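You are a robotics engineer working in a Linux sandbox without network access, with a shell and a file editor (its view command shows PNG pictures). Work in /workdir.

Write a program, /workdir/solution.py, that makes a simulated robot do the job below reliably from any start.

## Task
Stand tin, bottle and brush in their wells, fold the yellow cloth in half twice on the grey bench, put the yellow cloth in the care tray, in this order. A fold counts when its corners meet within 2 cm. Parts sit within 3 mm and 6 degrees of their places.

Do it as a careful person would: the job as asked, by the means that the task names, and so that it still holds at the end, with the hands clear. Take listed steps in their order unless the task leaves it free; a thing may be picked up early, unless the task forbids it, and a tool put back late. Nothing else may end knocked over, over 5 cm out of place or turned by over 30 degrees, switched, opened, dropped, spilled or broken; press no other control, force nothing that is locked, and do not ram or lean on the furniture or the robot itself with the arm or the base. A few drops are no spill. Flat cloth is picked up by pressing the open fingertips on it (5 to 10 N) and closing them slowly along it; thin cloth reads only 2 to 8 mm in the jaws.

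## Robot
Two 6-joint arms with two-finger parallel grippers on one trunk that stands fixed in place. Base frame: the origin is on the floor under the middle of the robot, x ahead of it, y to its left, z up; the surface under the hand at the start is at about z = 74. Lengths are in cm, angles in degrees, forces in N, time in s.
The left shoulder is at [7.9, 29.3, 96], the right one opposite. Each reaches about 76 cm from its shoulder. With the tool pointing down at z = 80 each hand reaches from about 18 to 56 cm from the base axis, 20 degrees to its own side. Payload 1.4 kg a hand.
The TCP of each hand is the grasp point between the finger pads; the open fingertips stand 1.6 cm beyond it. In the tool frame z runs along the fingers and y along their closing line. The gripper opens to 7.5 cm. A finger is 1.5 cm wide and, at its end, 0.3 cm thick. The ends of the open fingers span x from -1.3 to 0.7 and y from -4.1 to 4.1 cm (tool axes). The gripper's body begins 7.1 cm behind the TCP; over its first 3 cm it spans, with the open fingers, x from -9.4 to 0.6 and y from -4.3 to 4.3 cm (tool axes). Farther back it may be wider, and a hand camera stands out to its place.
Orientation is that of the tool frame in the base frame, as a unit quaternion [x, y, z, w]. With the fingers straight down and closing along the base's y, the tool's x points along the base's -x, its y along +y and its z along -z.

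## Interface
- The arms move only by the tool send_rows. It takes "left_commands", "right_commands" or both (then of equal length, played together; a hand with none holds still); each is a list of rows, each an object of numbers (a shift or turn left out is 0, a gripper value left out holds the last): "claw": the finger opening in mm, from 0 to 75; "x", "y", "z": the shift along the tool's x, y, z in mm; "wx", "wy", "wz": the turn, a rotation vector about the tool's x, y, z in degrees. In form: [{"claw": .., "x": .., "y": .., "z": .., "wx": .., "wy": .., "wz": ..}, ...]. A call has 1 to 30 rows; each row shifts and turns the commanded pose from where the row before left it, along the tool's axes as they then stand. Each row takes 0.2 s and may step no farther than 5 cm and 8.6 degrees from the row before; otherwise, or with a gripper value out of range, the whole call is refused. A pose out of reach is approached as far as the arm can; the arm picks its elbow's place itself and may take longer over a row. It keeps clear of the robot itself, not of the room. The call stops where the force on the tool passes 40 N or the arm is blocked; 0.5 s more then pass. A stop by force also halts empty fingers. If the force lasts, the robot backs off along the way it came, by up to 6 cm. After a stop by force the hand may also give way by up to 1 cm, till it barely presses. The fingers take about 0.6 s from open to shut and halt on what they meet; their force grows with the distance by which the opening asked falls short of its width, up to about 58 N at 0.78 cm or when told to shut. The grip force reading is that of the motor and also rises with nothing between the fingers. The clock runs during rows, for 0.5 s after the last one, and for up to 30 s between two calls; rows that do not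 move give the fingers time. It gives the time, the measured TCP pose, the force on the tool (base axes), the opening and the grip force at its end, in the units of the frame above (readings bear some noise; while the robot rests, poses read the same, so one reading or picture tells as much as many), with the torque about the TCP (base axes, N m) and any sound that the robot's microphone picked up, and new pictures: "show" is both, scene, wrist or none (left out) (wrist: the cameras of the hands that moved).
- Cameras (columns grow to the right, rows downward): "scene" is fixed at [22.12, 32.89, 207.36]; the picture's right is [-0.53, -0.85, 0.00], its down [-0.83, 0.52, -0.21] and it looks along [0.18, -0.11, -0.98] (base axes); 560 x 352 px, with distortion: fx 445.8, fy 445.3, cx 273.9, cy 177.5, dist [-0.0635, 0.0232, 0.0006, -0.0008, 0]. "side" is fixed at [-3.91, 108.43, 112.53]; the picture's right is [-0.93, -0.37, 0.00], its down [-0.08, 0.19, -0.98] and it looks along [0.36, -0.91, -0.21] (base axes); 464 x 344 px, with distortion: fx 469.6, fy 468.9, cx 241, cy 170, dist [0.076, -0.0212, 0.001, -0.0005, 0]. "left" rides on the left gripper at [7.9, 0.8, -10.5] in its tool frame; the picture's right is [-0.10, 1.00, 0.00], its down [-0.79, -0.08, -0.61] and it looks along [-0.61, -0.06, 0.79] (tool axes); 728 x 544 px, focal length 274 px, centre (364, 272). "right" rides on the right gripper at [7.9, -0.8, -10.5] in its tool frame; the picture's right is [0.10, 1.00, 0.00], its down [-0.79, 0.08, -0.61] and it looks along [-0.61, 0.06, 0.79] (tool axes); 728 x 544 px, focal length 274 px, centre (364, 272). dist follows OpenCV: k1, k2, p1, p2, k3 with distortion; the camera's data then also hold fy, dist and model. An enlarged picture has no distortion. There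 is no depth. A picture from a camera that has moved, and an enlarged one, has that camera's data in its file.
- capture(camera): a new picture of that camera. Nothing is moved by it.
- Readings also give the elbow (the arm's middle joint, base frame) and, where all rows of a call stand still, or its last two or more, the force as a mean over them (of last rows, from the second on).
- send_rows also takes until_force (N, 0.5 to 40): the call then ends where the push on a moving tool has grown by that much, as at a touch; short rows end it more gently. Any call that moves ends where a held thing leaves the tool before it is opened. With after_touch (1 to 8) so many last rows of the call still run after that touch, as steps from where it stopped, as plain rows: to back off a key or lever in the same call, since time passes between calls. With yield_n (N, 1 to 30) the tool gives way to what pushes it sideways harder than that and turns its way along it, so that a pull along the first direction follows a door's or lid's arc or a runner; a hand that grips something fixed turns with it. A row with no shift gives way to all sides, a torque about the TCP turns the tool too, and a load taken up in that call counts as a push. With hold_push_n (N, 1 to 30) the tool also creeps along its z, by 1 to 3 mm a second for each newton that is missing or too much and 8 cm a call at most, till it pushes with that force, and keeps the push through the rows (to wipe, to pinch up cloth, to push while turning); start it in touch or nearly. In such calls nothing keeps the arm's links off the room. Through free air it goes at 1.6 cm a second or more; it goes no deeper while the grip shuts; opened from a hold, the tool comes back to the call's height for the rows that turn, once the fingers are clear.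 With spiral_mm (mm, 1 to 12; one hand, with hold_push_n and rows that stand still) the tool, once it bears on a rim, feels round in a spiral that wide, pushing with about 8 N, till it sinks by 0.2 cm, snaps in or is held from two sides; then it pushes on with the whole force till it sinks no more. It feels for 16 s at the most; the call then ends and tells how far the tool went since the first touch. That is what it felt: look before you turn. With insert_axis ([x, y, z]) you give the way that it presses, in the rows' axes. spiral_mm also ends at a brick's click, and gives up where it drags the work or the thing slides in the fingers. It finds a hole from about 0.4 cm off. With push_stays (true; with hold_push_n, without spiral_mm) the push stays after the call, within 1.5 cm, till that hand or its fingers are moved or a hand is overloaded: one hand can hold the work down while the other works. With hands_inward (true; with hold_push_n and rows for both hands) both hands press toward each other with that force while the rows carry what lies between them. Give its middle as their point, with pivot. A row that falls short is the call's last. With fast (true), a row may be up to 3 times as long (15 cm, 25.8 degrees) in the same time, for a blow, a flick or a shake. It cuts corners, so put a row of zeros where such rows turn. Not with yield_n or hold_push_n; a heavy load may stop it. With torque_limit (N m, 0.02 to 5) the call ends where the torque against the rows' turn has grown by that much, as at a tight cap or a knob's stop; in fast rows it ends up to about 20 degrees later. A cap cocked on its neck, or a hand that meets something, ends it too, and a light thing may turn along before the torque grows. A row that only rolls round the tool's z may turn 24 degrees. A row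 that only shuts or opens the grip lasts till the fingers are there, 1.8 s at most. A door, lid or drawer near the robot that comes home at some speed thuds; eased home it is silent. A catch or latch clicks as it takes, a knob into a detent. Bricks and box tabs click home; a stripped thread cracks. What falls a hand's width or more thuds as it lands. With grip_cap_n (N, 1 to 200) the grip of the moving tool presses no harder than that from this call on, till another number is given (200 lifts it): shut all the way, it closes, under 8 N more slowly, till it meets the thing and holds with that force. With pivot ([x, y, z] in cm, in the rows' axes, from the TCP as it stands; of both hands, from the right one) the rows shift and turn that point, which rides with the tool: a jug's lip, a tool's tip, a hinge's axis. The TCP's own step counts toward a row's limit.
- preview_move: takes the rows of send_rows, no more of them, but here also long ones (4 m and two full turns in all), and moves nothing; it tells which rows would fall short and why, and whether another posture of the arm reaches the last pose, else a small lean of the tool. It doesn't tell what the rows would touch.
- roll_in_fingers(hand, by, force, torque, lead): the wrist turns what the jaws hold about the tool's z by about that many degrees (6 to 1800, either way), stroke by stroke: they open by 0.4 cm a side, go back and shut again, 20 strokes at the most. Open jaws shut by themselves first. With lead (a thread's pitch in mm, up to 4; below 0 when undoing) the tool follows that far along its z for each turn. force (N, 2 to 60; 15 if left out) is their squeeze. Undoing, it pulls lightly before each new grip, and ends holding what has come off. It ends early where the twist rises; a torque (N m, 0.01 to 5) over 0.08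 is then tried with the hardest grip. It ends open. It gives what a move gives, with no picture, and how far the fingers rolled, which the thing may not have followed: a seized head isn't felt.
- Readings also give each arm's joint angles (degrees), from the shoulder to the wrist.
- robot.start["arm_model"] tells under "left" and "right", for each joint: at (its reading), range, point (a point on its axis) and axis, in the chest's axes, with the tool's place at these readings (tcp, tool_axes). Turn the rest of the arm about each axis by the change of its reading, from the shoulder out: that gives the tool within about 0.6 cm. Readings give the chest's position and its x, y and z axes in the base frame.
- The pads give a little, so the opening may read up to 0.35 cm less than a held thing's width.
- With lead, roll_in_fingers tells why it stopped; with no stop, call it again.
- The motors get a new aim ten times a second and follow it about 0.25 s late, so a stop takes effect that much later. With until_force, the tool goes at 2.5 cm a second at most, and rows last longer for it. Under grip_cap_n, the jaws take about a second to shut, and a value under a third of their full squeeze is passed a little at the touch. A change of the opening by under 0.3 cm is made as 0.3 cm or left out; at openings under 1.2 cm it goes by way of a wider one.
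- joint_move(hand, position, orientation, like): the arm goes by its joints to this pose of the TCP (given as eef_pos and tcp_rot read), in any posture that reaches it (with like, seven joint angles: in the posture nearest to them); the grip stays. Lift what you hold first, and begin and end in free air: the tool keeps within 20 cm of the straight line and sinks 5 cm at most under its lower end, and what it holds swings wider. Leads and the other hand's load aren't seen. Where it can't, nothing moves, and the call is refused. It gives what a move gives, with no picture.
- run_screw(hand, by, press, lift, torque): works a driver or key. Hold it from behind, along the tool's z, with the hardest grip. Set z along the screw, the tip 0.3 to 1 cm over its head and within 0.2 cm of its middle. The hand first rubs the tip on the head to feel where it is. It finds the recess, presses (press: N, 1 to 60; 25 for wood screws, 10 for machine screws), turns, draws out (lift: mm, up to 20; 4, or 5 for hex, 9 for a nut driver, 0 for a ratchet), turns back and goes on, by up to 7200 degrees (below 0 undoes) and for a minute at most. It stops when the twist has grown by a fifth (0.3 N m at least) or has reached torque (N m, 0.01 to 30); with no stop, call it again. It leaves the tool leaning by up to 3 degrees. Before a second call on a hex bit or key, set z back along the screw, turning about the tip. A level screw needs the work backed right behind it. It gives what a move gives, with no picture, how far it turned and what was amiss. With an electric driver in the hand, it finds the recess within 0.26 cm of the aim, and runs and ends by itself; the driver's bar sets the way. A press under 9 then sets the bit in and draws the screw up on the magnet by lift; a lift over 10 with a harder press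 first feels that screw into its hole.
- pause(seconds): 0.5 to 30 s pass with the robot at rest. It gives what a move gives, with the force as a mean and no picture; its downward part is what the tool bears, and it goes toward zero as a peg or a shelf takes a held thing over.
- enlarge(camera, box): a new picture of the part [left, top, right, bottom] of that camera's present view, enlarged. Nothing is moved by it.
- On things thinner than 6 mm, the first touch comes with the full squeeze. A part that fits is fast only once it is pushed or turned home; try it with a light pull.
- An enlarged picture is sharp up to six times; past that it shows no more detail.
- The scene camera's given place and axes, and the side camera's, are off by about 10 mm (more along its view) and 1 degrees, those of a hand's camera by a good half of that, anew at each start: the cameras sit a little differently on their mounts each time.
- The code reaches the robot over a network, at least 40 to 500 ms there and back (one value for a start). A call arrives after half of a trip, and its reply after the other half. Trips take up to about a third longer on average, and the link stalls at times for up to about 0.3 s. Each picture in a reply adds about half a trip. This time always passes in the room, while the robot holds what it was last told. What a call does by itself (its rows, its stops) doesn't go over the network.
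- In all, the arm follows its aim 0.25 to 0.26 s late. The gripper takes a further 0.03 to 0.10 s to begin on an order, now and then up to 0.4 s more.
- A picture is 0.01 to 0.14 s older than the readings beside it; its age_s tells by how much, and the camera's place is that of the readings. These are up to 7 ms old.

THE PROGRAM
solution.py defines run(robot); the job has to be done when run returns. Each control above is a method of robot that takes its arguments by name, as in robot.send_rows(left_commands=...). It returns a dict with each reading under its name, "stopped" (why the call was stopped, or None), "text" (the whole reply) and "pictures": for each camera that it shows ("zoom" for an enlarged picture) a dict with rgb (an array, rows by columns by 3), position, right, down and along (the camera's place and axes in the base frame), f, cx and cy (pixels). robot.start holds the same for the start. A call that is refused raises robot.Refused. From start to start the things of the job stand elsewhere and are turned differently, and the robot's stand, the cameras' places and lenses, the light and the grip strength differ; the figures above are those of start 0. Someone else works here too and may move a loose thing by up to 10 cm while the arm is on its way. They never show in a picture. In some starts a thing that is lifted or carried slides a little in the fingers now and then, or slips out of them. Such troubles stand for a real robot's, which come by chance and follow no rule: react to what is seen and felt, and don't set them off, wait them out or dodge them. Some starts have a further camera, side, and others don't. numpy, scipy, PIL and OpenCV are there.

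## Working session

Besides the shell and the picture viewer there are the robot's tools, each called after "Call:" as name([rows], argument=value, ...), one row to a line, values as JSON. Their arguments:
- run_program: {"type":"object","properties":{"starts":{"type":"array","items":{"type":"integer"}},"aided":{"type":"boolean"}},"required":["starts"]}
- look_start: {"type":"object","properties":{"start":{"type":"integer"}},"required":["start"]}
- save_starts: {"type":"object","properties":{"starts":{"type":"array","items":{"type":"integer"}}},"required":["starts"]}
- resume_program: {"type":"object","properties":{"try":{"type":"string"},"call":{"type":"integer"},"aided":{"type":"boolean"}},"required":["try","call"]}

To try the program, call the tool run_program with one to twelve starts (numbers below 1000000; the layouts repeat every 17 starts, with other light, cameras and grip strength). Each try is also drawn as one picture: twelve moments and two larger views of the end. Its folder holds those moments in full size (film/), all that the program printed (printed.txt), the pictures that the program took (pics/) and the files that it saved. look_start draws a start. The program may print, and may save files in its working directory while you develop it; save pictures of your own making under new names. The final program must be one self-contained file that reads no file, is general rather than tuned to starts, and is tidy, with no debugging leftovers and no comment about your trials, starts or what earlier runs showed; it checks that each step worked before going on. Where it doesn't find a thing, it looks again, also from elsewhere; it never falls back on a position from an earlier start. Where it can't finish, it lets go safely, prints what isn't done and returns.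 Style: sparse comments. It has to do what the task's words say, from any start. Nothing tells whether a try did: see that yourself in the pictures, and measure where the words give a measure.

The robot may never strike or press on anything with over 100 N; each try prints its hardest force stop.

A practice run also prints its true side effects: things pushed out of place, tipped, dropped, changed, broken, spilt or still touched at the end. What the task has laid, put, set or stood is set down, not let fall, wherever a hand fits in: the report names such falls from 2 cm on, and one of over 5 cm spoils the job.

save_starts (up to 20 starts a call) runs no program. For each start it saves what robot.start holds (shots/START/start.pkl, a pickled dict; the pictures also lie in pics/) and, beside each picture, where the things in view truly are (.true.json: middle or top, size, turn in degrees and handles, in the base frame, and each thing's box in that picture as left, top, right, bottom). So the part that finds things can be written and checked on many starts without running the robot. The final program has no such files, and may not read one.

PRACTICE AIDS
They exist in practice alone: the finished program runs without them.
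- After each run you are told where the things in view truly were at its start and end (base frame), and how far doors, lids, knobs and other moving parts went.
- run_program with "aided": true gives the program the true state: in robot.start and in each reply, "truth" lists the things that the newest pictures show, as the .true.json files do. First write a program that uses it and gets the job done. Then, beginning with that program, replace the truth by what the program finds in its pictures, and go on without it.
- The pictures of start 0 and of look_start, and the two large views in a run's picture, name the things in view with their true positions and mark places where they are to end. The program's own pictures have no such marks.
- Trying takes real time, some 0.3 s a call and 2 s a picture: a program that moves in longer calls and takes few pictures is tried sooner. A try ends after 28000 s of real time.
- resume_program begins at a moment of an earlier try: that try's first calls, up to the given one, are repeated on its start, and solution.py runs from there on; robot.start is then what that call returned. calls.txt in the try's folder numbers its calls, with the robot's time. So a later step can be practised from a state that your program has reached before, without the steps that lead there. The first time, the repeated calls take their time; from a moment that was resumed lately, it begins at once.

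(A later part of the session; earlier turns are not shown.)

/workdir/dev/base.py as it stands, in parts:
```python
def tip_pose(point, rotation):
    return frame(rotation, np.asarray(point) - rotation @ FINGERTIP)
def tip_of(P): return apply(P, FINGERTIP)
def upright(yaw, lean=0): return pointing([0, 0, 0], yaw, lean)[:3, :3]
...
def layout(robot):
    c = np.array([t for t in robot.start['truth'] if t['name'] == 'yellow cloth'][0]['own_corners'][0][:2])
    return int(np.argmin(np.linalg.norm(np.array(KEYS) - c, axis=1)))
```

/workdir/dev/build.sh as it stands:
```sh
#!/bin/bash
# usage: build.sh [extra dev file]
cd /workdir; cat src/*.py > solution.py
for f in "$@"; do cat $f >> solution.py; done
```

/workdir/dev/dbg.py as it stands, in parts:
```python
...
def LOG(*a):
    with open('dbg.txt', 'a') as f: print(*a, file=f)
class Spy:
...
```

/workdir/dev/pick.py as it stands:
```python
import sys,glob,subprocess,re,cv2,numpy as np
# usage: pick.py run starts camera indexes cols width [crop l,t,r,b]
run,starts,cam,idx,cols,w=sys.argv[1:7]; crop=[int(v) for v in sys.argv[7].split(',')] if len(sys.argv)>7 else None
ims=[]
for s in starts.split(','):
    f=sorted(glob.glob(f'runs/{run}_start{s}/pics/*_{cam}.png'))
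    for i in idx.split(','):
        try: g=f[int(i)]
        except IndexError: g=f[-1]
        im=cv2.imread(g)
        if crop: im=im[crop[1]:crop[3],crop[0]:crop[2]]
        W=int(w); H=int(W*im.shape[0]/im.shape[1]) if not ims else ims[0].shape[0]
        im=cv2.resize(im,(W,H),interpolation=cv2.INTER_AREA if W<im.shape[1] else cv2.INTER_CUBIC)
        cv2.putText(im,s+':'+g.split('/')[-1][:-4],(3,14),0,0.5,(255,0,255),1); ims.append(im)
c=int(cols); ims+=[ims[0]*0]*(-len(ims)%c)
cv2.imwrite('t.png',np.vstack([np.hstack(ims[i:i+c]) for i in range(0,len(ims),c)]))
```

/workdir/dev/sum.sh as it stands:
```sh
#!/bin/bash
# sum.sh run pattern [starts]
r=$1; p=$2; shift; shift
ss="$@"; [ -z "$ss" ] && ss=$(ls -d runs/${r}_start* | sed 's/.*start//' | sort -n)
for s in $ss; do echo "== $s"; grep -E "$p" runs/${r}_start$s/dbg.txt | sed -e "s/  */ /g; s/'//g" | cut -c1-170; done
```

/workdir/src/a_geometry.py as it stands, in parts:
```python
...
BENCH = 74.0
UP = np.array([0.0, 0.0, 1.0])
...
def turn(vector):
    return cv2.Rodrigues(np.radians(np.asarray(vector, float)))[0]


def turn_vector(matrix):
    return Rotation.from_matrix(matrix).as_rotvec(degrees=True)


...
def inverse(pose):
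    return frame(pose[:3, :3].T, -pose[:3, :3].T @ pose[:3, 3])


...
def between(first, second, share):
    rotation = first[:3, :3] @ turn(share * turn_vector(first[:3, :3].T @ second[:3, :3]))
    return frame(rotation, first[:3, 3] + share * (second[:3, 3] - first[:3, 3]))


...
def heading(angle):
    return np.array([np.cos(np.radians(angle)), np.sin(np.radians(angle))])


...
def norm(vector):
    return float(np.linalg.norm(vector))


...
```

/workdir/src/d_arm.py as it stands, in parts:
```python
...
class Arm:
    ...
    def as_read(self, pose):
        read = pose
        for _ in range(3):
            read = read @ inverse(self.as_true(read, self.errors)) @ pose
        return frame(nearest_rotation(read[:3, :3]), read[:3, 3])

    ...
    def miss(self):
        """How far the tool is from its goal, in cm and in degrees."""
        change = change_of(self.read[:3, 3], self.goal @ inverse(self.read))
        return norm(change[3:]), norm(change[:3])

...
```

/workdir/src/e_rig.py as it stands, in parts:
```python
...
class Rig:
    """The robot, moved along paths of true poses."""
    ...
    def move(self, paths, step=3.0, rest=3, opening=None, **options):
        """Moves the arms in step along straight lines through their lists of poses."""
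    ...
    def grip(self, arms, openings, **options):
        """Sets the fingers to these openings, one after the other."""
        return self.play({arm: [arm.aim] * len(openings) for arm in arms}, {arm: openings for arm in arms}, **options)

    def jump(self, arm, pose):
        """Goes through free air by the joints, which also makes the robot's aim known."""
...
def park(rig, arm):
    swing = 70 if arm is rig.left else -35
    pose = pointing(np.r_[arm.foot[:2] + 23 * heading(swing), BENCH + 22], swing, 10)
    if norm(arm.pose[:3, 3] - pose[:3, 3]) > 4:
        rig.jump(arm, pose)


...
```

```bash
cd /workdir && bash dev/sum.sh 017 "GAPS|TAKE|UNFIN|HANG"
```

```text
== 0
TAKE1 0 w 0.17 0.22 [array([-0.7, 1.7, 1.7]), array([-0.8, -2.8, 3.7])]
HANG [np.float64(26.3), np.float64(27.4)]
GAPS1 down [ 0.7 -1.2 0.7 2.3 0.9 0.5] end [ 1.8 -0.6 0.3 2.3 0.6 0.3] lower [-0.1 -0. 0.1 -2. 0.2 0.1]
TAKE2 w 0.19 [-2.2 -7.7 2.9 -2.4 -4.5 0.4]
HANG2 [-4.6 -5.6 28.6 1.5 -3.5 2.6 0.9 -5.1 1.2 -3.1 1.6 26.5]
GAPS2 down [ 2.6 2.6 0.1 -2.6 -2.6 0.2 0.6 2.5 0.6 6.5 7.6 0.3] end [ 2.6 2.6 0.1 -2.6 -2.6 0.2 0.3 2.4 0.8 6.5 7.5 0.3] max 13.6
== 1
TAKE1 0 w 0.27 0.27 [array([0.1, 2.8, 4. ]), array([-0.7, -2.8, 3.4])]
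HANG [np.float64(26.4), np.float64(27.7)]
GAPS1 down [ 1.7 -0.2 0.9 1.9 0.1 0.3] end [-0.9 -0.6 0.4 1.2 0.1 0.3] lower [ 0.2 0. 0.1 -0.7 0.2 0.1]
TAKE2 w 0.33 [-0.1 5.8 4.7 -0.6 6.7 5. ]
GAPS2 down [ 0.6 -0.3 0.3 -0. 0.8 0.1 -0.6 1.9 1.7 2.3 1. 1.6] end [ 0.4 -0.6 0.3 -0.4 0.6 0.1 -1.2 1. 1.5 0.9 0.1 1.8] max 2.6
== 2
TAKE1 0 w 0.17 0.28 [array([-0.2, 2.2, 5.9]), array([-0.6, -2.4, 3.8])]
GAPS1 down [ 3.5 2.6 2. 2.2 -2.2 1.2] end [ 2.1 2.2 3. 2.9 -2.2 0.6] lower [-4.2 1.2 0.1 1.3 0.7 0.1]
TAKE2 w 0.22 [-2.1 7.3 4.2 -3.9 7.8 0.1]
HANG2 [-1.6 8.9 32.3 -0.1 5.8 4.8 1.4 1.5 0.1 0.6 -7.9 15.1]
GAPS2 down [ 0.9 1.5 0.1 -1. -1.6 0.1 3.5 -3.9 0.6 1.9 -11.8 0.7] end [ 0.9 1.5 0.1 -0.9 -1.5 0.1 3.5 -4. 0.5 2.1 -11.9 0.8] max 13.5
== 3
TAKE1 0 w 0.22 0.22 [array([0.4, 2.9, 3.9]), array([-0.3, -2.9, 3.7])]
HANG [np.float64(26.1), np.float64(27.9)]
GAPS1 down [2.1 0.1 1.8 1.8 0.4 1.4] end [-1.2 -0.5 0.4 0.2 0.4 0.4] lower [ 0.2 -0.1 0.1 -0.3 -0. 0.1]
TAKE2 w 0.17 [-2.3 5.5 0.3 -2.3 7.4 0.1]
GAPS2 down [ 0.3 -0.5 0.5 -0.2 0.4 0.1 7.3 1.5 1.5 16.7 -4.3 -1.9] end [ 0.2 -0.4 0.7 -0.2 0.4 0.1 7.2 1.8 1.3 17.1 -4.5 -1.9] max 18.1
== 4
TAKE1 0 w 0.26 0.22 [array([-0.1, 2.8, 4.1]), array([-0.7, -2.9, 3.8])]
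HANG [np.float64(26.1), np.float64(27.5)]
GAPS1 down [1.8 0.1 1.7 1.4 0.3 1.5] end [-2. -0.9 0.2 0.1 0.3 0.6] lower [-0.1 -0.1 0.1 -0.2 -0. 0.1]
TAKE2 w 0.19 [-4.3 -6. 0.2 -3.7 -5.5 0.1]
HANG2 [ 2.3 -5.7 24.9 1. 0.3 4.4 0.7 3.1 0.6 -4.7 8. 16.9]
GAPS2 down [ 2.7 -1.9 0.1 -2.7 1.8 0.2 6.5 -0.8 1.2 7.3 7.7 0.4] end [ 2.7 -1.8 0.1 -2.7 1.8 0.2 5.7 -0.4 1. 7.3 7.7 0.3] max 11.5
== 5
TAKE1 0 w 0.22 0.22 [array([0.2, 3. , 4. ]), array([-0.7, -2.7, 3.4])]
GAPS1 down [ 2.1 0.1 1.5 2.4 -0.8 1.1] end [-1.9 0.7 1.5 -0.9 -0.4 1.6] lower [-0.8 0.8 0.1 1.1 0.7 0.1]
TAKE2 w 0.18 [ 1.1 -5.3 8.4 -3.7 -7.1 0.1]
GAPS2 down [ 2.5 1.1 1.4 1.8 -1. 0.1 3.7 -5. 0.5 20.6 0.7 0.1] end [ 0.4 1.1 1.3 -0.4 -1.1 0.1 0.9 -4.6 0.4 18.6 -0.5 0.1] max 19.0
== 6
TAKE1 0 w 0.17 0.2 [array([0.2, 3.4, 4.6]), array([-0.2, -3.2, 3.3])]
HANG [np.float64(29.6), np.float64(27.3)]
GAPS1 down [ 0.8 -0.1 1.3 2.9 0.3 0.4] end [-0. -0.1 0.3 1.5 0.6 0.3] lower [ 0.3 -0.2 0.1 -1.7 -0.2 0.1]
TAKE2 w 0.17 [-2.2 -4.3 2.6 -2.9 -4.6 0.2]
HANG2 [ 0.3 -4.3 28. 1.2 0.2 4.2 5.6 1.5 0.1 -3.7 11.1 12.6]
GAPS2 down [ 0.5 -0.4 0.1 -0.5 0.4 0.1 0.7 -0. 0.5 -1.3 8.2 0.5] end [ 0.5 -0.4 0.1 -0.5 0.4 0.1 1.1 -0.3 0.5 -1.3 8.2 0.5] max 8.9
== 7
TAKE1 0 w 0.2 0.25 [array([0.4, 1.5, 4.2]), array([ 0.1, -2.7, 3.7])]
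HANG [np.float64(26.7), np.float64(27.8)]
GAPS1 down [ 2.1 -1.6 1. 1.8 0.4 0.3] end [-0.5 -1.2 2. 1.6 0.3 0.3] lower [ 0. -0.6 0.1 -1.2 -0.7 0.1]
TAKE2 w 0.29 [4.1 1.8 4.2 1.9 5.1 4.6]
GAPS2 down [ 0.6 -0.3 1.3 -0.6 0.4 0.1 -0.7 2.1 1.4 1.5 0.1 1.2] end [ 0.6 -0.4 1.3 -0.6 0.4 0.1 -0.9 2. 1.6 1. -0.7 1.5] max 3.3
== 8
TAKE1 0 w 0.17 0.19 [array([0.4, 2.3, 3.9]), array([ 0.5, -1.8, 5.5])]
GAPS1 down [ 1.3 1.1 1.7 2.6 -2.6 1.3] end [-0.2 1. 0.2 1.6 -1.1 0.3] lower [-1.7 2. 0.1 0.9 1.8 0.1]
TAKE2 w 0.2 [-2.2 5.1 4.9 -2.7 2.7 2.5]
HANG2 [-1.7 5.5 32. 0.6 3. 3.7 -1.2 3.4 2.1 -3.7 -0.2 27.8]
GAPS2 down [ 1.3 0. 0.1 -1.3 -0.1 0.1 1.3 0.1 2.5 5. -6. 0.4] end [ 1.3 0. 0.1 -1.3 -0. 0.2 1.6 0.4 0.9 5. -6. 0.5] max 8.7
== 9
TAKE1 0 w 0.04 0.11 [array([-0.1, 2.1, 4.1]), array([-0.5, -2.5, 3.2])]
TAKE1 1 w 0.19 0.17 [array([-0.4, 2.4, 5.1]), array([-0.3, -2. , 4.9])]
HANG [np.float64(28.4), np.float64(27.4)]
GAPS1 down [ 1.2 -1.3 2.8 2.3 1.8 2.9] end [-0.9 -1.1 0.2 0.7 1.2 1.3] lower [ 0.3 -0.1 0.1 -0.4 -0.1 0.1]
TAKE2 w 0.21 [-2.3 4.1 4.1 -3.1 3.8 1.7]
GAPS2 down [ 0.6 -0.5 0.2 -0.6 0.5 0.1 3.8 1.4 2.9 6.2 3.7 4.3] end [ 0.6 -0.5 0.2 -0.6 0.5 0.1 -1.7 1.1 1.1 0.7 -0.7 1.1] max 3.0
== 10
TAKE1 0 w 0.14 0.02 [array([-0.1, 3. , 2.4]), array([ 0. , -2.1, 5.3])]
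TAKE1 1 w 0.18 0.19 [array([1.1, 3.2, 4.1]), array([-0.2, -1.2, 6.3])]
HANG [np.float64(27.8), np.float64(26.9)]
GAPS1 down [ 2.8 -0.4 1.7 1.9 2.8 3.9] end [-1.6 -1.1 0.9 -0.1 0.5 0.8] lower [ 0.2 -0. 0.1 -0.2 -0.1 0.1]
TAKE2 w 0.19 [ 1.4 -5. 7.5 0.5 -3. 6.6]
HANG2 [ 2. -5.7 32.6 0.4 0.3 5.5 1.7 -1.9 2.1 1.3 -3.5 32.2]
GAPS2 down [ 0.7 1.9 0.1 -1. -2.2 0.1 2. -0.3 1.2 5. 4.3 1.1] end [ 1. 1.7 0.1 -1. -1.7 0.1 2.6 -0.7 1. 5.2 4.5 1.9] max 8.9
== 11
TAKE1 0 w 0.13 0.22 [array([0.7, 2.2, 5. ]), array([-0. , -2. , 5.3])]
GAPS1 down [ 1.6 1. 2.4 4.7 -1.1 3.1] end [ 4.8 1.2 0.8 6.5 -1. 1.4] lower [-0.2 1. 0.1 -0.6 0.9 0.1]
TAKE2 w 0.22 [-0.4 -1.7 7.2 -3.2 -9.5 0.1]
GAPS2 down [ 2.5 -2.2 0.9 1.3 2.4 0.1 2.9 -2.3 1.6 20.5 -7.3 0.4] end [ 0.5 -2.3 0.8 -0.5 2.3 0.1 1. -2.6 1.5 18.3 -8.2 0.3] max 21.6
```

```bash
cd /workdir && python3 dev/pick.py 017 0,1,3 zoom 3,4,5,6,7,9,10,11,12,13 5 380
```

```text
(no output)
```

View /workdir/t.png

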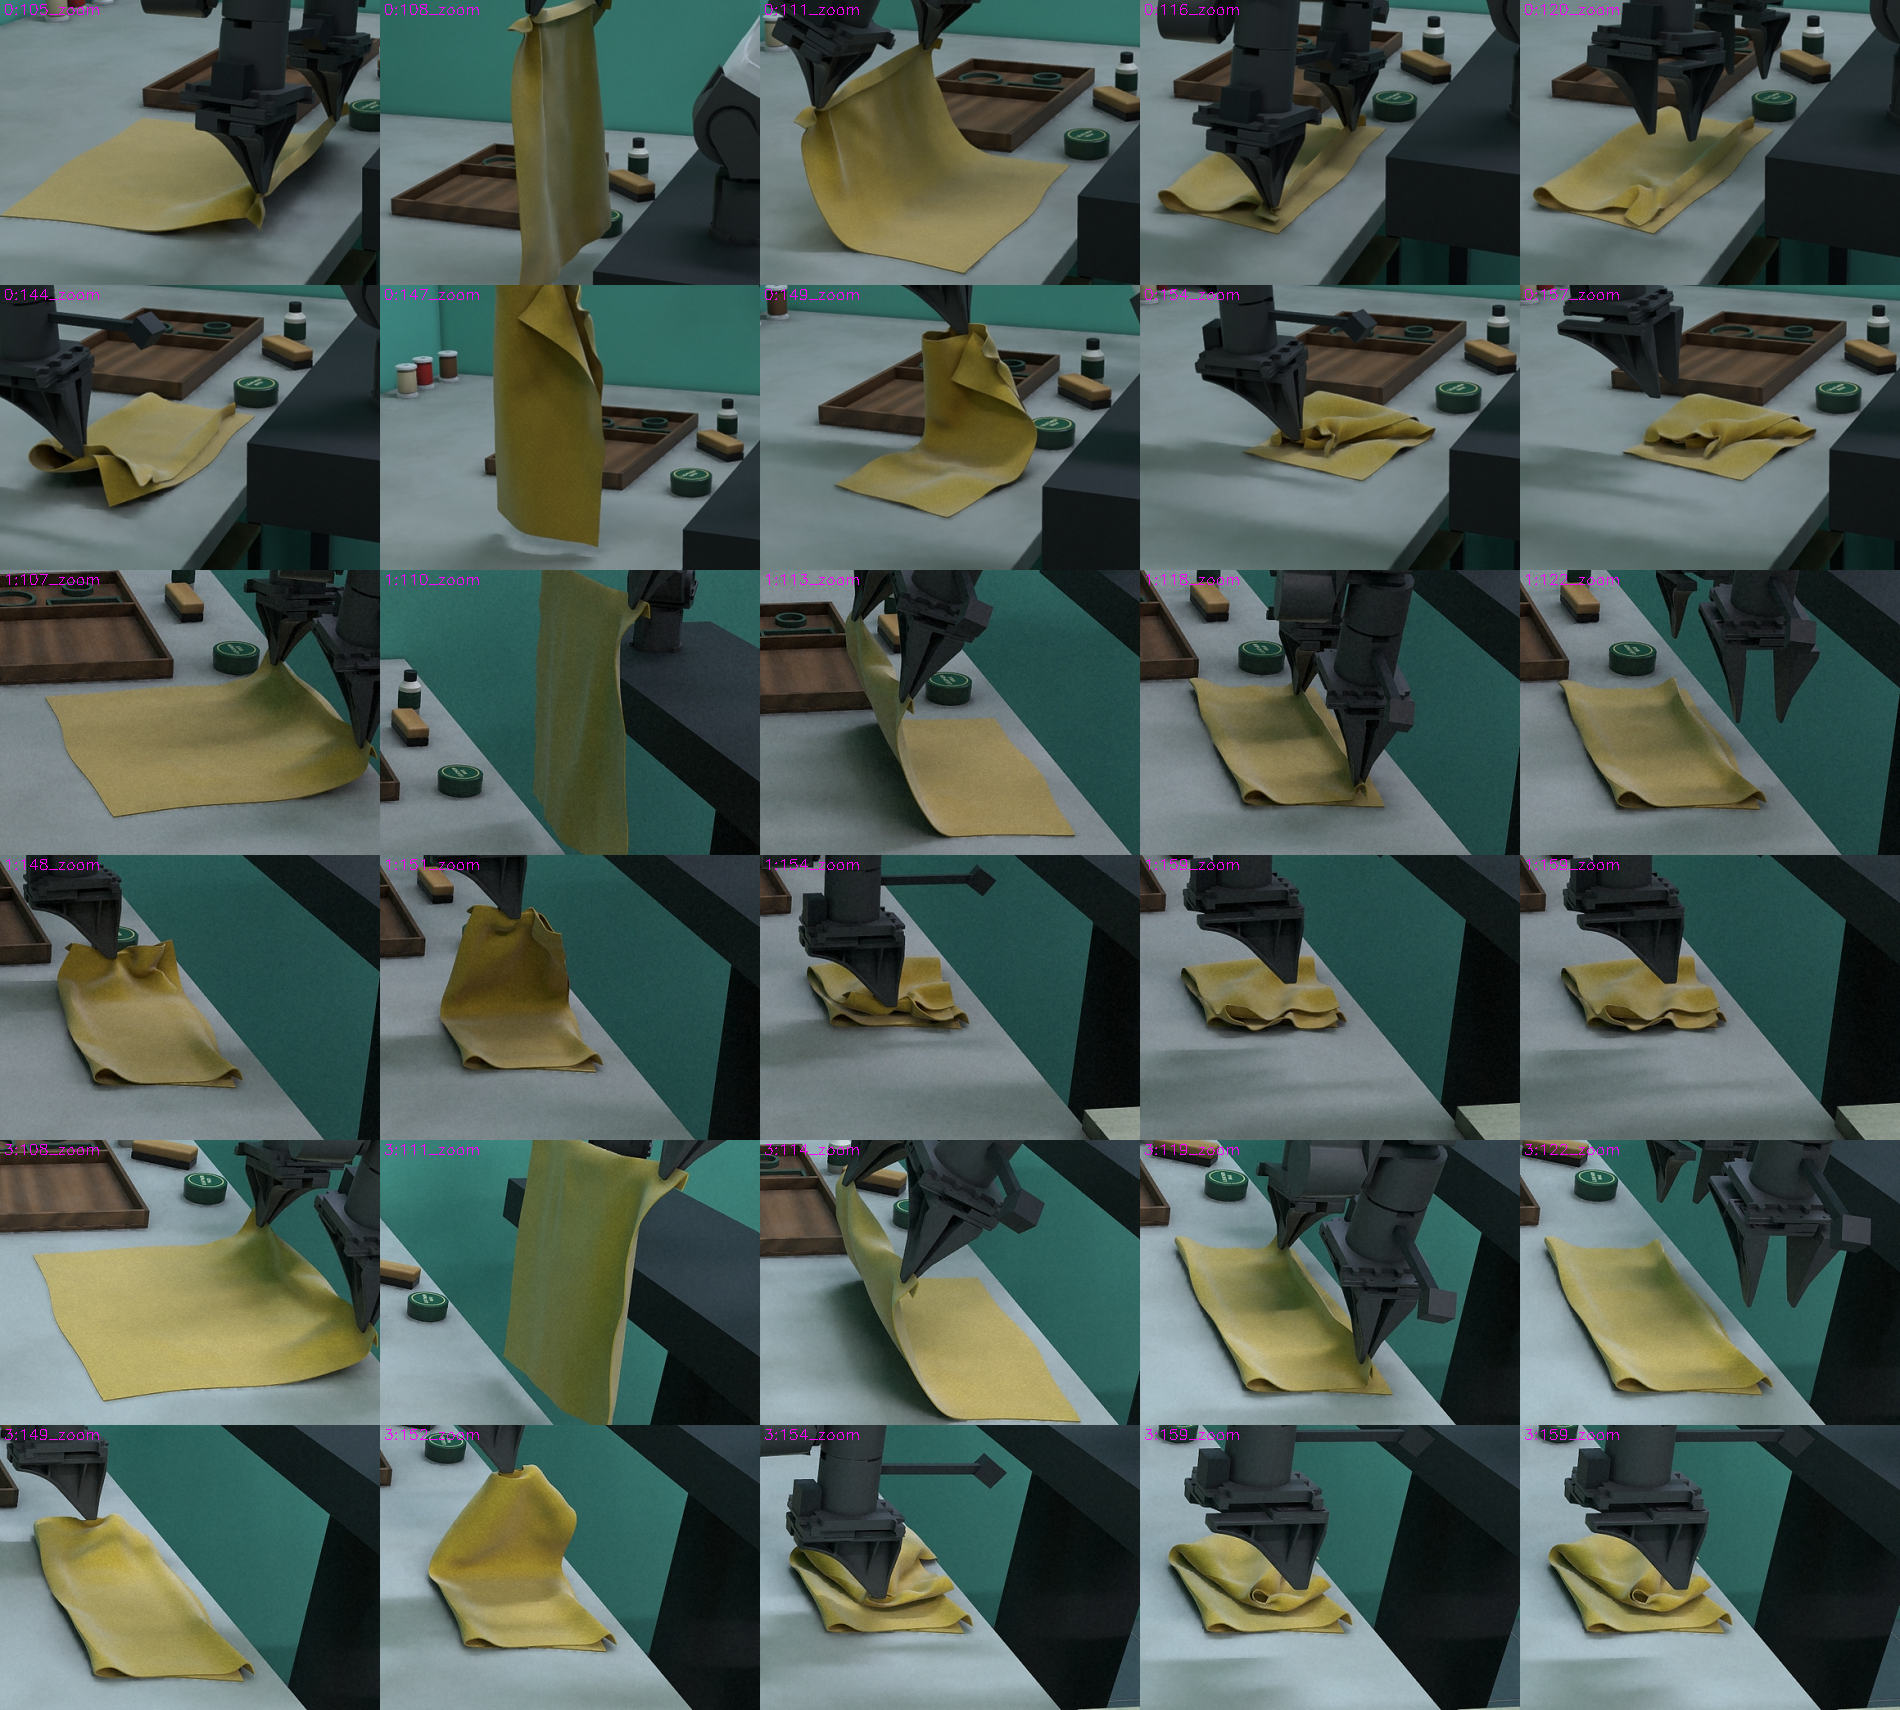

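```bash
cd /workdir && cat > dev/t18.py <<'EOF'
import re, glob, numpy as np
np.set_printoptions(precision=1, suppress=True, linewidth=220)
for s in range(12):
    L = open(f'runs/015_start{s}/dbg.txt').read().split('\n')
    get = lambda tag: [np.array(re.findall(r'-?\d+\.\d*', l[len(tag):]), float)[:12].reshape(4, 3) for l in L if l.startswith(tag + ' [')]
    V = eval([l for l in L if l.startswith('V ')][0][2:])
    f1 = get('fold1'); h = get('hanging'); d = get('down'); f2 = get('fold2')
    if len(d) < 2: continue
    C = f1[0]; x = [l for l in L if l.startswith('GATHER2')][0]
    # order: right pair then left pair
    o = np.argsort(C[:, 1]); 
    print(s, 'W', V['W2'], 'iron', int(V['iron']), 'near', V['near'], re.sub(r'\s+', ' ', x[12:]))
    g = lambda C, ax: (C[o][:, ax] - C[o][:, ax].mean())
    print('     f1 x', g(C, 0), '| hang z', g(h[1], 2), 'x', g(h[1], 0), '| down y', g(d[1], 1), 'x', g(d[1], 0), *(('| end y', g(f2[0], 1), 'x', g(f2[0], 0)) if f2 else ()))
EOF
python3 dev/t18.py
```

```text
2 W 7.4 iron 0 near 0 [ 2.5 -1.5 -2.9 3.1] [0. 0.1 0.1 0.1] hand [-0.1 0.1] w 0.37
     f1 x [ 0.7  0.4 -0.7 -0.5] | hang z [-0.3 -1.5  2.2 -0.3] x [ 0.3 -0.8  0.6 -0.2] | down y [ 0.2  0.5 -1.5  0.8] x [ 0.3 -1.2  0.8  0. ] | end y [ 0.1  0.5 -1.5  0.8] x [ 0.3 -1.2  0.8  0. ]
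3 W 7.4 iron 0 near 1.5 [ 2.6 -2.2 -2.6 2.6] [-0.8 -0.6 -0.8 -0.7] hand [0. 0.] w 0.31
     f1 x [-2.1  0.5  0.6  1. ] | hang z [-0.8 -0.8  1.4  0.1] x [-1.5  1.  -0.2  0.8] | down y [-0.1  0.4 -0.8  0.6] x [-1.   0.6 -0.3  0.6]
6 W 6.0 iron 0 near 0 [ 1.6 -2.1 -2.1 2.4] [-0. -0.1 -0.2 0. ] hand [-0. -0.2] w 0.27
     f1 x [ 0.6  0.2  1.  -1.7] | hang z [ 0.   1.   0.4 -1.4] x [ 0.4 -0.6  0.9 -0.5] | down y [-0.1 -0.2  0.   0.4] x [ 0.2 -1.1  1.4 -0.5] | end y [-0.2 -0.3  0.1  0.3] x [ 0.2 -1.1  1.4 -0.5]
7 W 6.0 iron 0 near 1.5 [ 1.7 -1.5 -2.1 2. ] [ 0.1 -0.3 -0.3 -0.2] hand [ 0. -0.] w 0.76
     f1 x [ 0.8  0.3  0.3 -1.3] | hang z [ 0.6 -0.4  0.3 -0.4] x [ 0.4 -0.3  0.3 -0.4] | down y [-1.  -1.2  0.5  1.7] x [ 0.5 -1.1  0.6 -0.1] | end y [-0.8 -1.   0.3  1.6] x [ 0.5 -1.1  0.7 -0. ]
10 W 6.0 iron 0 near 0 [ 1.7 -1.8 -2.7 1.8] [-0.4 0.1 0.4 -0.4] hand [-0. 0.1] w 0.78
     f1 x [ 0.4  0.   0.7 -1.1] | hang z [ 0.7 -0.5  0.4 -0.6] x [ 1.5 -0.7  0.1 -0.9] | down y [-1.6  0.2 -0.   1.5] x [ 1.8 -0.8  0.  -1.1] | end y [-1.7  0.3 -0.1  1.5] x [ 1.8 -0.8  0.1 -1.1]
11 W 6.0 iron 0 near 1.5 [ 1.5 -1.6 -2.1 1.3] [-0.5 -0.5 -0.7 -0.6] hand [-0. 0.1] w 0.33
     f1 x [ 1.5  0.9  0.5 -3. ] | hang z [ 0.3 -0.1  0.3 -0.3] x [ 1.  -0.7  1.2 -1.4] | down y [-1.  -0.3 -0.   1.3] x [ 0.9 -1.1  1.5 -1.3] | end y [-0.9 -0.  -0.4  1.3] x [ 0.8 -1.1  1.4 -1.1]
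```

```bash
cd /workdir && python3 dev/pick.py 015 0,2,5,4 zoom -3,-2,-1 6 320 && cp t.png t2.png && python3 dev/pick.py 015 0,2,5,4 left -5,-4,-2,-1 8 240 184,100,544,370 && python3 -c "
import cv2,numpy as np
a,b=cv2.imread('t2.png'),cv2.imread('t.png'); cv2.imwrite('t.png',np.vstack([a,b]))"
```

```text
(no output)
```

View /workdir/t.png

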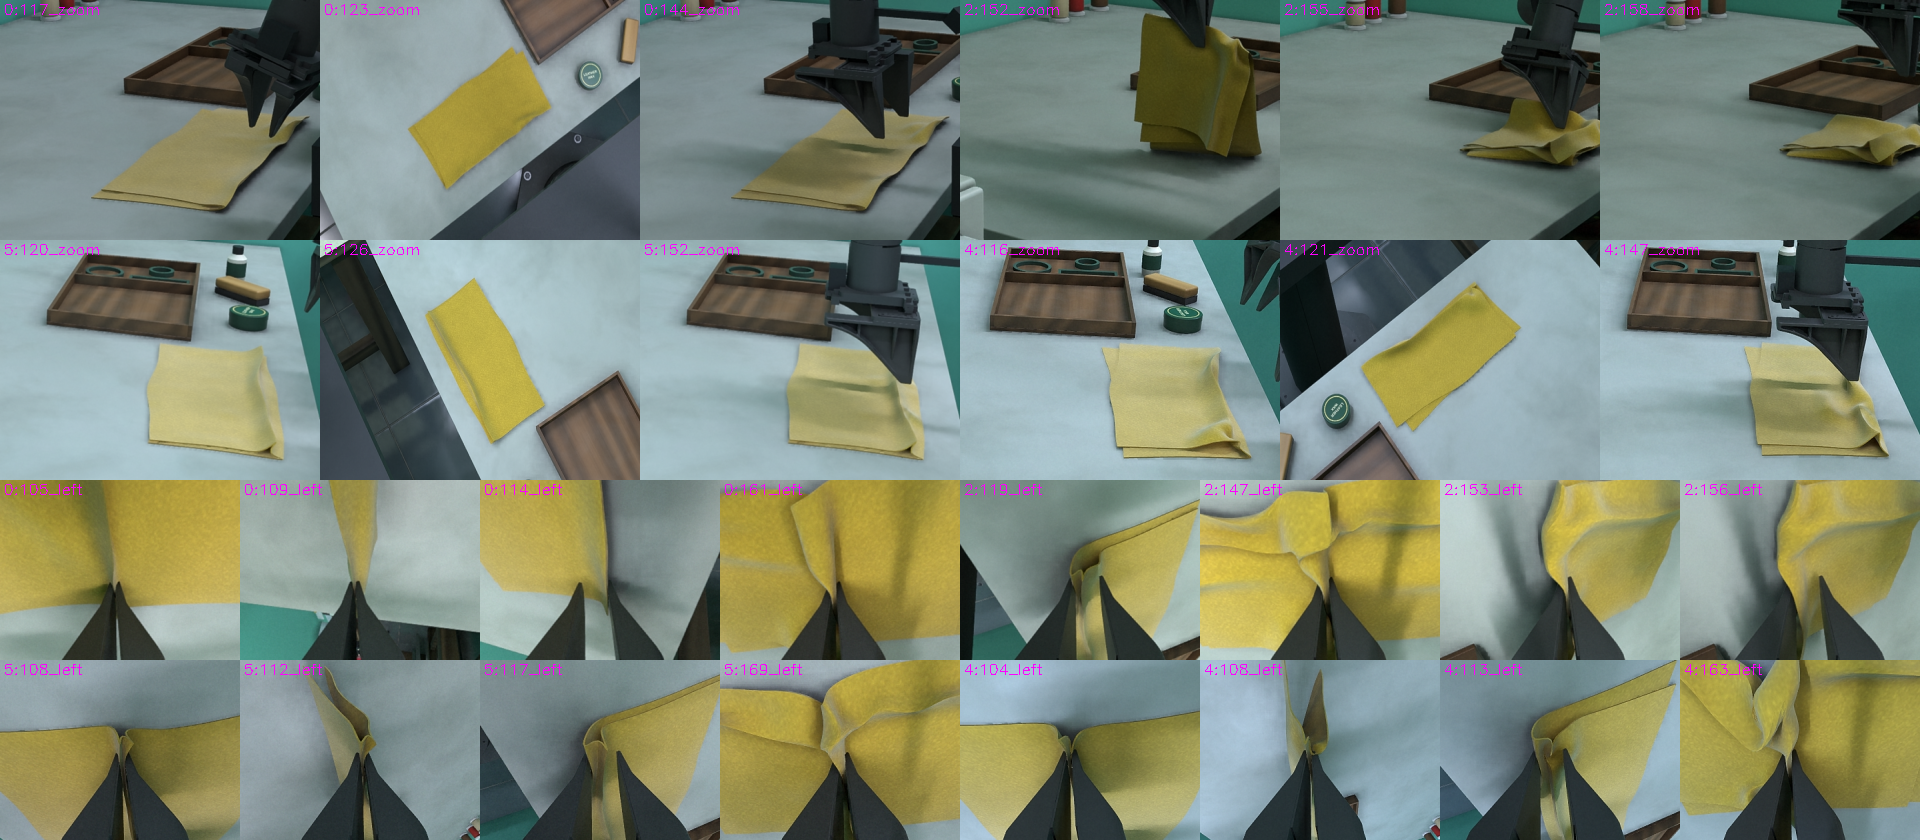

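```bash
cd /workdir && cat dev/x7.py; grep -v "^  #\|^sighting" runs/014_start0/dbg.txt | cut -c1-400 | head -12
```

```text
REC = []
_play = Rig.play
def _play2(self, aims, openings=None, **o):
    r = _play(self, aims, openings, **o)
    for a in aims:
        if not r: REC.append((a.name, a.angles(a.aim), a.angles(a.read), a.joints(a.read)[1:], a.read.copy(), a.force.copy(), a.torque.copy(), self.tag))
    return r
Rig.play = _play2; Rig.tag = 'survey'
def run(robot):
    rig = setup(robot); rng = np.random.default_rng(1)
    for a, spots in ((rig.left, [(35, 10, -40, 10), (46, 25, -90, 20)]), (rig.right, [(32, -5, 60, 10), (42, 9, 90, 25)])):
        for x, y, yaw, lean in spots:
            P = tip_pose(np.array([x, y, BENCH + 0.2]), upright(yaw, lean)); rig.tag = 'air'
            approach(rig, {a: P}, 0 if x < 40 else 7.4, 1.5); rig.move({a: [P]}, step=0.6); base = a.aim.copy(); rig.tag = 'press'
            for i in range(10):
                d = np.r_[rng.normal(size=3) * 1.0, rng.normal(size=2) * 0.25, -0.3 - 0.06 * i]
                rig.play({a: [about(tip_of(base), d) @ base] * 5})
            rig.tag = 'air'; rig.move({a: [shifted(P, 12 * UP)]})
        park(rig, a)
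    _pk.dump(REC, open('rec.pkl', 'wb'))
```

```bash
cd /workdir && grep -l preview dev/*.py; grep -h -i -E "clear|itself|short" runs/01[0-3]_start*/dbg.txt runs/01[0-3]_start*/printed.txt | sed 's/.*g=[0-9]* //' | cut -c1-260 | sort | uniq -c | sort -rn | head -8
cat > dev/x11.py <<'EOF'
def rows_between(a, b, n):
    out = []; cur = a
    for s in np.linspace(0, 1, n + 1)[1:]:
        nxt = between(a, b, s); st = inverse(cur) @ nxt; cur = nxt
        out.append(dict(zip(("x", "y", "z", "wx", "wy", "wz"), np.r_[10 * st[:3, 3], turn_vector(st[:3, :3])].round(4).tolist())))
    return out
@guarded
def run(robot):
    k = layout(robot); robot = Spy(robot); rig = Rig(robot); L, R = rig.left, rig.right
    # line: bearing of the line from the right hand to the left one; yaw, lean of each; roll outward
    cfgs = [[(90, 0, 0, 0, 20, r) for r in (0, 12, 25, 40)] + [(90, -30, 30, 10, 10, 15)], [(0, -90, 90, 0, 15, r) for r in (0, 12, 25, 40)] + [(0, -90, 90, 20, 35, 20)],
            [(45, -45, -45, 0, 0, r) for r in (12, 25)] + [(90, -90, 90, l, l, 0) for l in (20, 30, 40)] + [(90, -90, 0, 20, 15, 0)]][k % 3]
    for line, yl, yr, ll, lr, roll in cfgs:
        u = np.r_[heading(line), 0]; c = np.array([36, 8, BENCH + 10.])
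        pose = lambda a, span: tip_pose(c + a.side * span / 2 * u, turn(a.side * roll * np.cross(UP, u)) @ upright(*((yl, ll) if a is L else (yr, lr))))
        try:
            park(rig, L); park(rig, R)
            for a in (L, R): rig.jump(a, pose(a, 26))
            rig.grip([L, R], [0])
            r = robot.preview_move(left_commands=rows_between(L.aim, L.as_read(pose(L, 4)), 22), right_commands=rows_between(R.aim, R.as_read(pose(R, 4)), 22))
            why = rig.move({a: [pose(a, 4)] for a in (L, R)}, step=0.5)
            LOG('CFG', (line, yl, yr, ll, lr, roll), 'span %.1f' % norm(tip_of(L.pose) - tip_of(R.pose)), 'miss', np.array(L.miss()), np.array(R.miss()), why, '|', r['text'][:330].replace('\n', ' '))
            robot.capture(camera='scene')
            rig.move({a: [pose(a, 26)] for a in (L, R)})
        except Exception as e: LOG('CFG', (line, yl, yr, ll, lr, roll), repr(e)[:200])
EOF
bash dev/build.sh dev/dbg.py dev/base.py dev/x11.py
```

```text
(no output)
```

Call:
run_program(starts=[0,1,2], aided=true)

```text
start 0: the program ran to its end; ended at 55 s after 50 calls; force stops 0; side effects: none; picture: runs/018_start0/film.png
truly, at the start (base frame, cm): green wax tin middle [28.4, 0.7, 75.2], turned -108.0 degrees; wooden polishing brush middle [29.3, -17.4, 75.4], turned 47.0 degrees; leather cream bottle middle [30.2, -25.4, 77.4], turned -87.0 degrees; yellow cloth middle [41.6, 27.6, 74.1], its own corners [[28.5, 45.5, 74.1], [23.9, 15.6, 74.1], [53.9, 10.4, 74.1], [58.4, 40.3, 74.1]], 100% lying open; grey bench top [63.8, 0.3, 74.0], turned -90.0 degrees; care tray top [47.5, -7.0, 74.6], turned -90.0 degrees; wooden care tray middle [47.5, -14.2, 75.2], turned -90.0 degrees
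truly, at the end (base frame, cm): green wax tin middle [28.4, 0.7, 75.2], turned -108.0 degrees; wooden polishing brush middle [29.3, -17.4, 75.4], turned 47.0 degrees; leather cream bottle middle [30.2, -25.4, 77.4], turned -87.0 degrees; yellow cloth middle [41.6, 27.6, 74.1], its own corners [[28.5, 45.5, 74.1], [23.9, 15.6, 74.1], [53.9, 10.4, 74.1], [58.4, 40.3, 74.1]], 100% lying open; grey bench top [63.8, 0.3, 74.0], turned -90.0 degrees; care tray top [47.5, -7.0, 74.6], turned -90.0 degrees; wooden care tray middle [47.5, -14.2, 75.2], turned -90.0 degrees

start 1: the program ran to its end; ended at 73 s after 52 calls; force stops 0; side effects: none; picture: runs/018_start1/film.png
truly, at the start (base frame, cm): green wax tin middle [38.7, -9.0, 75.2], turned -86.0 degrees; wooden polishing brush middle [40.3, -30.0, 75.4], turned 2.0 degrees; leather cream bottle middle [38.3, -39.3, 77.4], turned -66.0 degrees; yellow cloth middle [53.2, 15.3, 74.1], its own corners [[37.3, 30.7, 74.1], [37.8, 0.5, 74.1], [68.2, 0.4, 74.1], [67.6, 30.7, 74.1]], 100% lying open; grey bench top [73.7, -9.7, 74.0], turned -90.0 degrees; care tray top [57.5, -17.0, 74.6], turned -90.0 degrees; wooden care tray middle [57.5, -24.2, 75.2], turned -90.0 degrees
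truly, at the end (base frame, cm): green wax tin middle [38.7, -9.0, 75.2], turned -86.0 degrees; wooden polishing brush middle [40.3, -30.0, 75.4], turned 2.0 degrees; leather cream bottle middle [38.3, -39.3, 77.4], turned -66.0 degrees; yellow cloth middle [53.2, 15.3, 74.1], its own corners [[37.3, 30.7, 74.1], [37.8, 0.5, 74.1], [68.2, 0.4, 74.1], [67.6, 30.7, 74.1]], 100% lying open; grey bench top [73.7, -9.7, 74.0], turned -90.0 degrees; care tray top [57.5, -17.0, 74.6], turned -90.0 degrees; rolled leather strap middle [55.0, 20.3, 48.1], turned -90.0 degrees

start 2: the program ran to its end; ended at 83 s after 60 calls; force stops 0; side effects: none; picture: runs/018_start2/film.png
truly, at the start (base frame, cm): green wax tin middle [35.9, -5.9, 75.2], turned -87.0 degrees; wooden polishing brush middle [34.9, -18.1, 75.4], turned 150.0 degrees; leather cream bottle middle [33.8, -34.1, 77.4], turned -108.0 degrees; yellow cloth middle [53.1, 21.5, 74.1], its own corners [[38.0, 37.8, 74.1], [36.9, 7.5, 74.1], [67.3, 5.8, 74.1], [68.4, 36.1, 74.1]], 100% lying open; grey bench top [68.7, -4.7, 74.0], turned -90.0 degrees; care tray top [52.5, -12.0, 74.6], turned -90.0 degrees; wooden care tray middle [52.5, -19.2, 75.2], turned -90.0 degrees
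truly, at the end (base frame, cm): green wax tin middle [35.9, -5.9, 75.2], turned -87.0 degrees; wooden polishing brush middle [34.9, -18.1, 75.4], turned 150.0 degrees; leather cream bottle middle [33.8, -34.1, 77.4], turned -108.0 degrees; yellow cloth middle [53.1, 21.5, 74.1], its own corners [[38.0, 37.8, 74.1], [36.9, 7.5, 74.1], [67.3, 5.8, 74.1], [68.4, 36.1, 74.1]], 100% lying open; grey bench top [68.7, -4.7, 74.0], turned -90.0 degrees; care tray top [52.5, -12.0, 74.6], turned -90.0 degrees; wooden care tray middle [52.5, -19.2, 75.2], turned -90.0 degrees; brown mailer front wall middle [48.5, -4.7, 47.1], turned to 0.0 degrees (shut 90.0, open 0.0); brown mailer right front ear middle [48.6, -15.6, 47.1], turned to -0.0 degrees (shut 90.0, open 0.0)
truly, parts that move: brown mailer front wall turns from 90 (shut) to 0 (open) degrees: 0 at the start, 0 to 0 on the way, 0 at the end; brown mailer right front ear turns from 90 (shut) to 0 (open) degrees: -0 at the start, -0 to -0 on the way, -0 at the end
```

```bash
cd /workdir && grep -h -E "CFG|UNFIN" runs/018_start*/dbg.txt | cut -c1-520
```

```text
CFG (90, 0, 0, 0, 20, 0) KeyError('left_eef_pos')
CFG (90, 0, 0, 0, 20, 12) KeyError('left_eef_pos')
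CFG (90, 0, 0, 0, 20, 25) KeyError('left_eef_pos')
CFG (90, 0, 0, 0, 20, 40) KeyError('left_eef_pos')
CFG (90, -30, 30, 10, 10, 15) KeyError('left_eef_pos')
CFG (0, -90, 90, 0, 15, 0) KeyError('left_eef_pos')
CFG (0, -90, 90, 0, 15, 12) KeyError('left_eef_pos')
CFG (0, -90, 90, 0, 15, 25) KeyError('left_eef_pos')
CFG (0, -90, 90, 0, 15, 40) KeyError('left_eef_pos')
CFG (0, -90, 90, 20, 35, 20) KeyError('left_eef_pos')
CFG (45, -45, -45, 0, 0, 12) KeyError('left_eef_pos')
CFG (45, -45, -45, 0, 0, 25) KeyError('left_eef_pos')
CFG (90, -90, 90, 20, 20, 0) KeyError('left_eef_pos')
CFG (90, -90, 90, 30, 30, 0) KeyError('left_eef_pos')
CFG (90, -90, 90, 40, 40, 0) KeyError('left_eef_pos')
CFG (90, -90, 0, 20, 15, 0) KeyError('left_eef_pos')
```

```bash
cd /workdir && sed -i 's/robot.preview_move/robot.r.preview_move/' dev/x11.py && bash dev/build.sh dev/dbg.py dev/base.py dev/x11.py
```

```text
(no output)
```

Call:
run_program(starts=[0,1,5], aided=true)

```text
start 0: the program ran to its end; ended at 90 s after 65 calls; force stops 0; side effects: none; picture: runs/019_start0/film.png
truly, at the start (base frame, cm): green wax tin middle [28.4, 0.7, 75.2], turned -108.0 degrees; wooden polishing brush middle [29.3, -17.4, 75.4], turned 47.0 degrees; leather cream bottle middle [30.2, -25.4, 77.4], turned -87.0 degrees; yellow cloth middle [41.6, 27.6, 74.1], its own corners [[28.5, 45.5, 74.1], [23.9, 15.6, 74.1], [53.9, 10.4, 74.1], [58.4, 40.3, 74.1]], 100% lying open; grey bench top [63.8, 0.3, 74.0], turned -90.0 degrees; care tray top [47.5, -7.0, 74.6], turned -90.0 degrees; wooden care tray middle [47.5, -14.2, 75.2], turned -90.0 degrees
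truly, at the end (base frame, cm): green wax tin middle [28.4, 0.7, 75.2], turned -108.0 degrees; wooden polishing brush middle [29.3, -17.4, 75.4], turned 47.0 degrees; leather cream bottle middle [30.2, -25.4, 77.4], turned -87.0 degrees; yellow cloth middle [41.6, 27.6, 74.1], its own corners [[28.5, 45.5, 74.1], [23.9, 15.6, 74.1], [53.9, 10.4, 74.1], [58.4, 40.3, 74.1]], 100% lying open; grey bench top [63.8, 0.3, 74.0], turned -90.0 degrees; care tray top [47.5, -7.0, 74.6], turned -90.0 degrees; wooden care tray middle [47.5, -14.2, 75.2], turned -90.0 degrees

start 1: the program ran to its end; ended at 110 s after 67 calls; force stops 0; side effects: none; picture: runs/019_start1/film.png
truly, at the start (base frame, cm): green wax tin middle [38.7, -9.0, 75.2], turned -86.0 degrees; wooden polishing brush middle [40.3, -30.0, 75.4], turned 2.0 degrees; leather cream bottle middle [38.3, -39.3, 77.4], turned -66.0 degrees; yellow cloth middle [53.2, 15.3, 74.1], its own corners [[37.3, 30.7, 74.1], [37.8, 0.5, 74.1], [68.2, 0.4, 74.1], [67.6, 30.7, 74.1]], 100% lying open; grey bench top [73.7, -9.7, 74.0], turned -90.0 degrees; care tray top [57.5, -17.0, 74.6], turned -90.0 degrees; wooden care tray middle [57.5, -24.2, 75.2], turned -90.0 degrees
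truly, at the end (base frame, cm): green wax tin middle [38.7, -9.0, 75.2], turned -86.0 degrees; wooden polishing brush middle [40.3, -30.0, 75.4], turned 2.0 degrees; leather cream bottle middle [38.3, -39.3, 77.4], turned -66.0 degrees; yellow cloth middle [53.2, 15.3, 74.1], its own corners [[37.3, 30.7, 74.1], [37.8, 0.5, 74.1], [68.2, 0.4, 74.1], [67.6, 30.7, 74.1]], 100% lying open; grey bench top [73.7, -9.7, 74.0], turned -90.0 degrees; care tray top [57.5, -17.0, 74.6], turned -90.0 degrees; rolled leather strap middle [55.0, 20.3, 48.1], turned -90.0 degrees

start 5: the program ran to its end; ended at 112 s after 78 calls; force stops 0; side effects: none; picture: runs/019_start5/film.png
truly, at the start (base frame, cm): green wax tin middle [39.3, -16.3, 75.2], turned -105.0 degrees; wooden polishing brush middle [40.0, -29.9, 75.4], turned 47.0 degrees; leather cream bottle middle [40.9, -39.4, 77.4], turned -84.0 degrees; yellow cloth middle [54.2, 11.4, 74.1], its own corners [[38.5, 27.0, 74.1], [38.6, -3.2, 74.1], [69.0, -3.7, 74.1], [68.9, 26.6, 74.1]], 100% lying open; grey bench top [73.7, -9.7, 74.0], turned -90.0 degrees; care tray top [57.5, -17.0, 74.6], turned -90.0 degrees
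truly, at the end (base frame, cm): green wax tin middle [39.3, -16.3, 75.2], turned -105.0 degrees; wooden polishing brush middle [40.0, -29.9, 75.4], turned 47.0 degrees; leather cream bottle middle [40.9, -39.4, 77.4], turned -84.0 degrees; yellow cloth middle [54.2, 11.4, 74.1], its own corners [[38.5, 27.0, 74.1], [38.6, -3.2, 74.1], [69.0, -3.7, 74.1], [68.9, 26.6, 74.1]], 100% lying open; grey bench top [73.7, -9.7, 74.0], turned -90.0 degrees; care tray top [57.5, -17.0, 74.6], turned -90.0 degrees; wooden care tray middle [57.5, -24.2, 75.2], turned -90.0 degrees; rolled leather strap middle [55.0, 20.3, 48.1], turned -90.0 degrees
```

```bash
cd /workdir && grep -h -E "CFG|UNFIN" runs/019_start*/dbg.txt | cut -c1-420
```

```text
CFG (90, 0, 0, 0, 20, 0) span 13.0 miss [0. 0.] [0. 0.] stopped in row 15 (left hand): the arm was blocked (arm near the other arm); the commanded pose is now the measured one | every row is in reach
CFG (90, 0, 0, 0, 20, 12) span 4.9 miss [0.26 0.15] [0.65 0.18] None | every row is in reach
CFG (90, 0, 0, 0, 20, 25) span 4.4 miss [0.19 0.59] [0.33 0.21] None | every row is in reach
CFG (90, 0, 0, 0, 20, 40) span 4.4 miss [0.22 0.3 ] [0.39 0.33] None | every row is in reach
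CFG (90, -30, 30, 10, 10, 15) span 9.8 miss [0. 0.] [0. 0.] stopped in row 21 (left hand): the arm was blocked (hand on the other arm); the commanded pose is now the measured one | every row is in reach
CFG (0, -90, 90, 0, 15, 0) span 17.2 miss [0. 0.] [0. 0.] stopped in row 8 (left hand): the arm was blocked (arm near the other arm); the commanded pose is now the measured one | every row is in reach
CFG (0, -90, 90, 0, 15, 12) span 15.2 miss [14.26 40.76] [0.22 0.35] None | every row is in reach
CFG (0, -90, 90, 0, 15, 25) span 23.1 miss [23.15 70.7 ] [0.25 0.45] None | every row is in reach
CFG (0, -90, 90, 0, 15, 40) span 27.1 miss [27.7 87.7] [0.37 0.54] None | every row is in reach
CFG (0, -90, 90, 20, 35, 20) span 15.2 miss [14.15 38.98] [0.31 0.16] None | every row is in reach
CFG (45, -45, -45, 0, 0, 12) span 6.7 miss [0. 0.] [0. 0.] stopped in row 22 (left hand): the arm was blocked (arm near the other arm); the commanded pose is now the measured one | every row is in reach
CFG (45, -45, -45, 0, 0, 25) span 5.8 miss [1.76 4.02] [0.25 0.73] None | every row is in reach
CFG (90, -90, 90, 20, 20, 0) span 11.8 miss [3.99 1.02] [3.79 1.14] None | every row is in reach
CFG (90, -90, 90, 30, 30, 0) span 9.2 miss [2.53 4.44] [2.89 5.09] None | every row is in reach
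CFG (90, -90, 90, 40, 40, 0) span 4.6 miss [0.38 0.47] [0.55 0.66] None | every row is in reach
CFG (90, -90, 0, 20, 15, 0) span 13.0 miss [0. 0.] [0. 0.] stopped in row 15 (left hand): the arm was blocked (arm near the other arm); the commanded pose is now the measured one | every row is in reach
```

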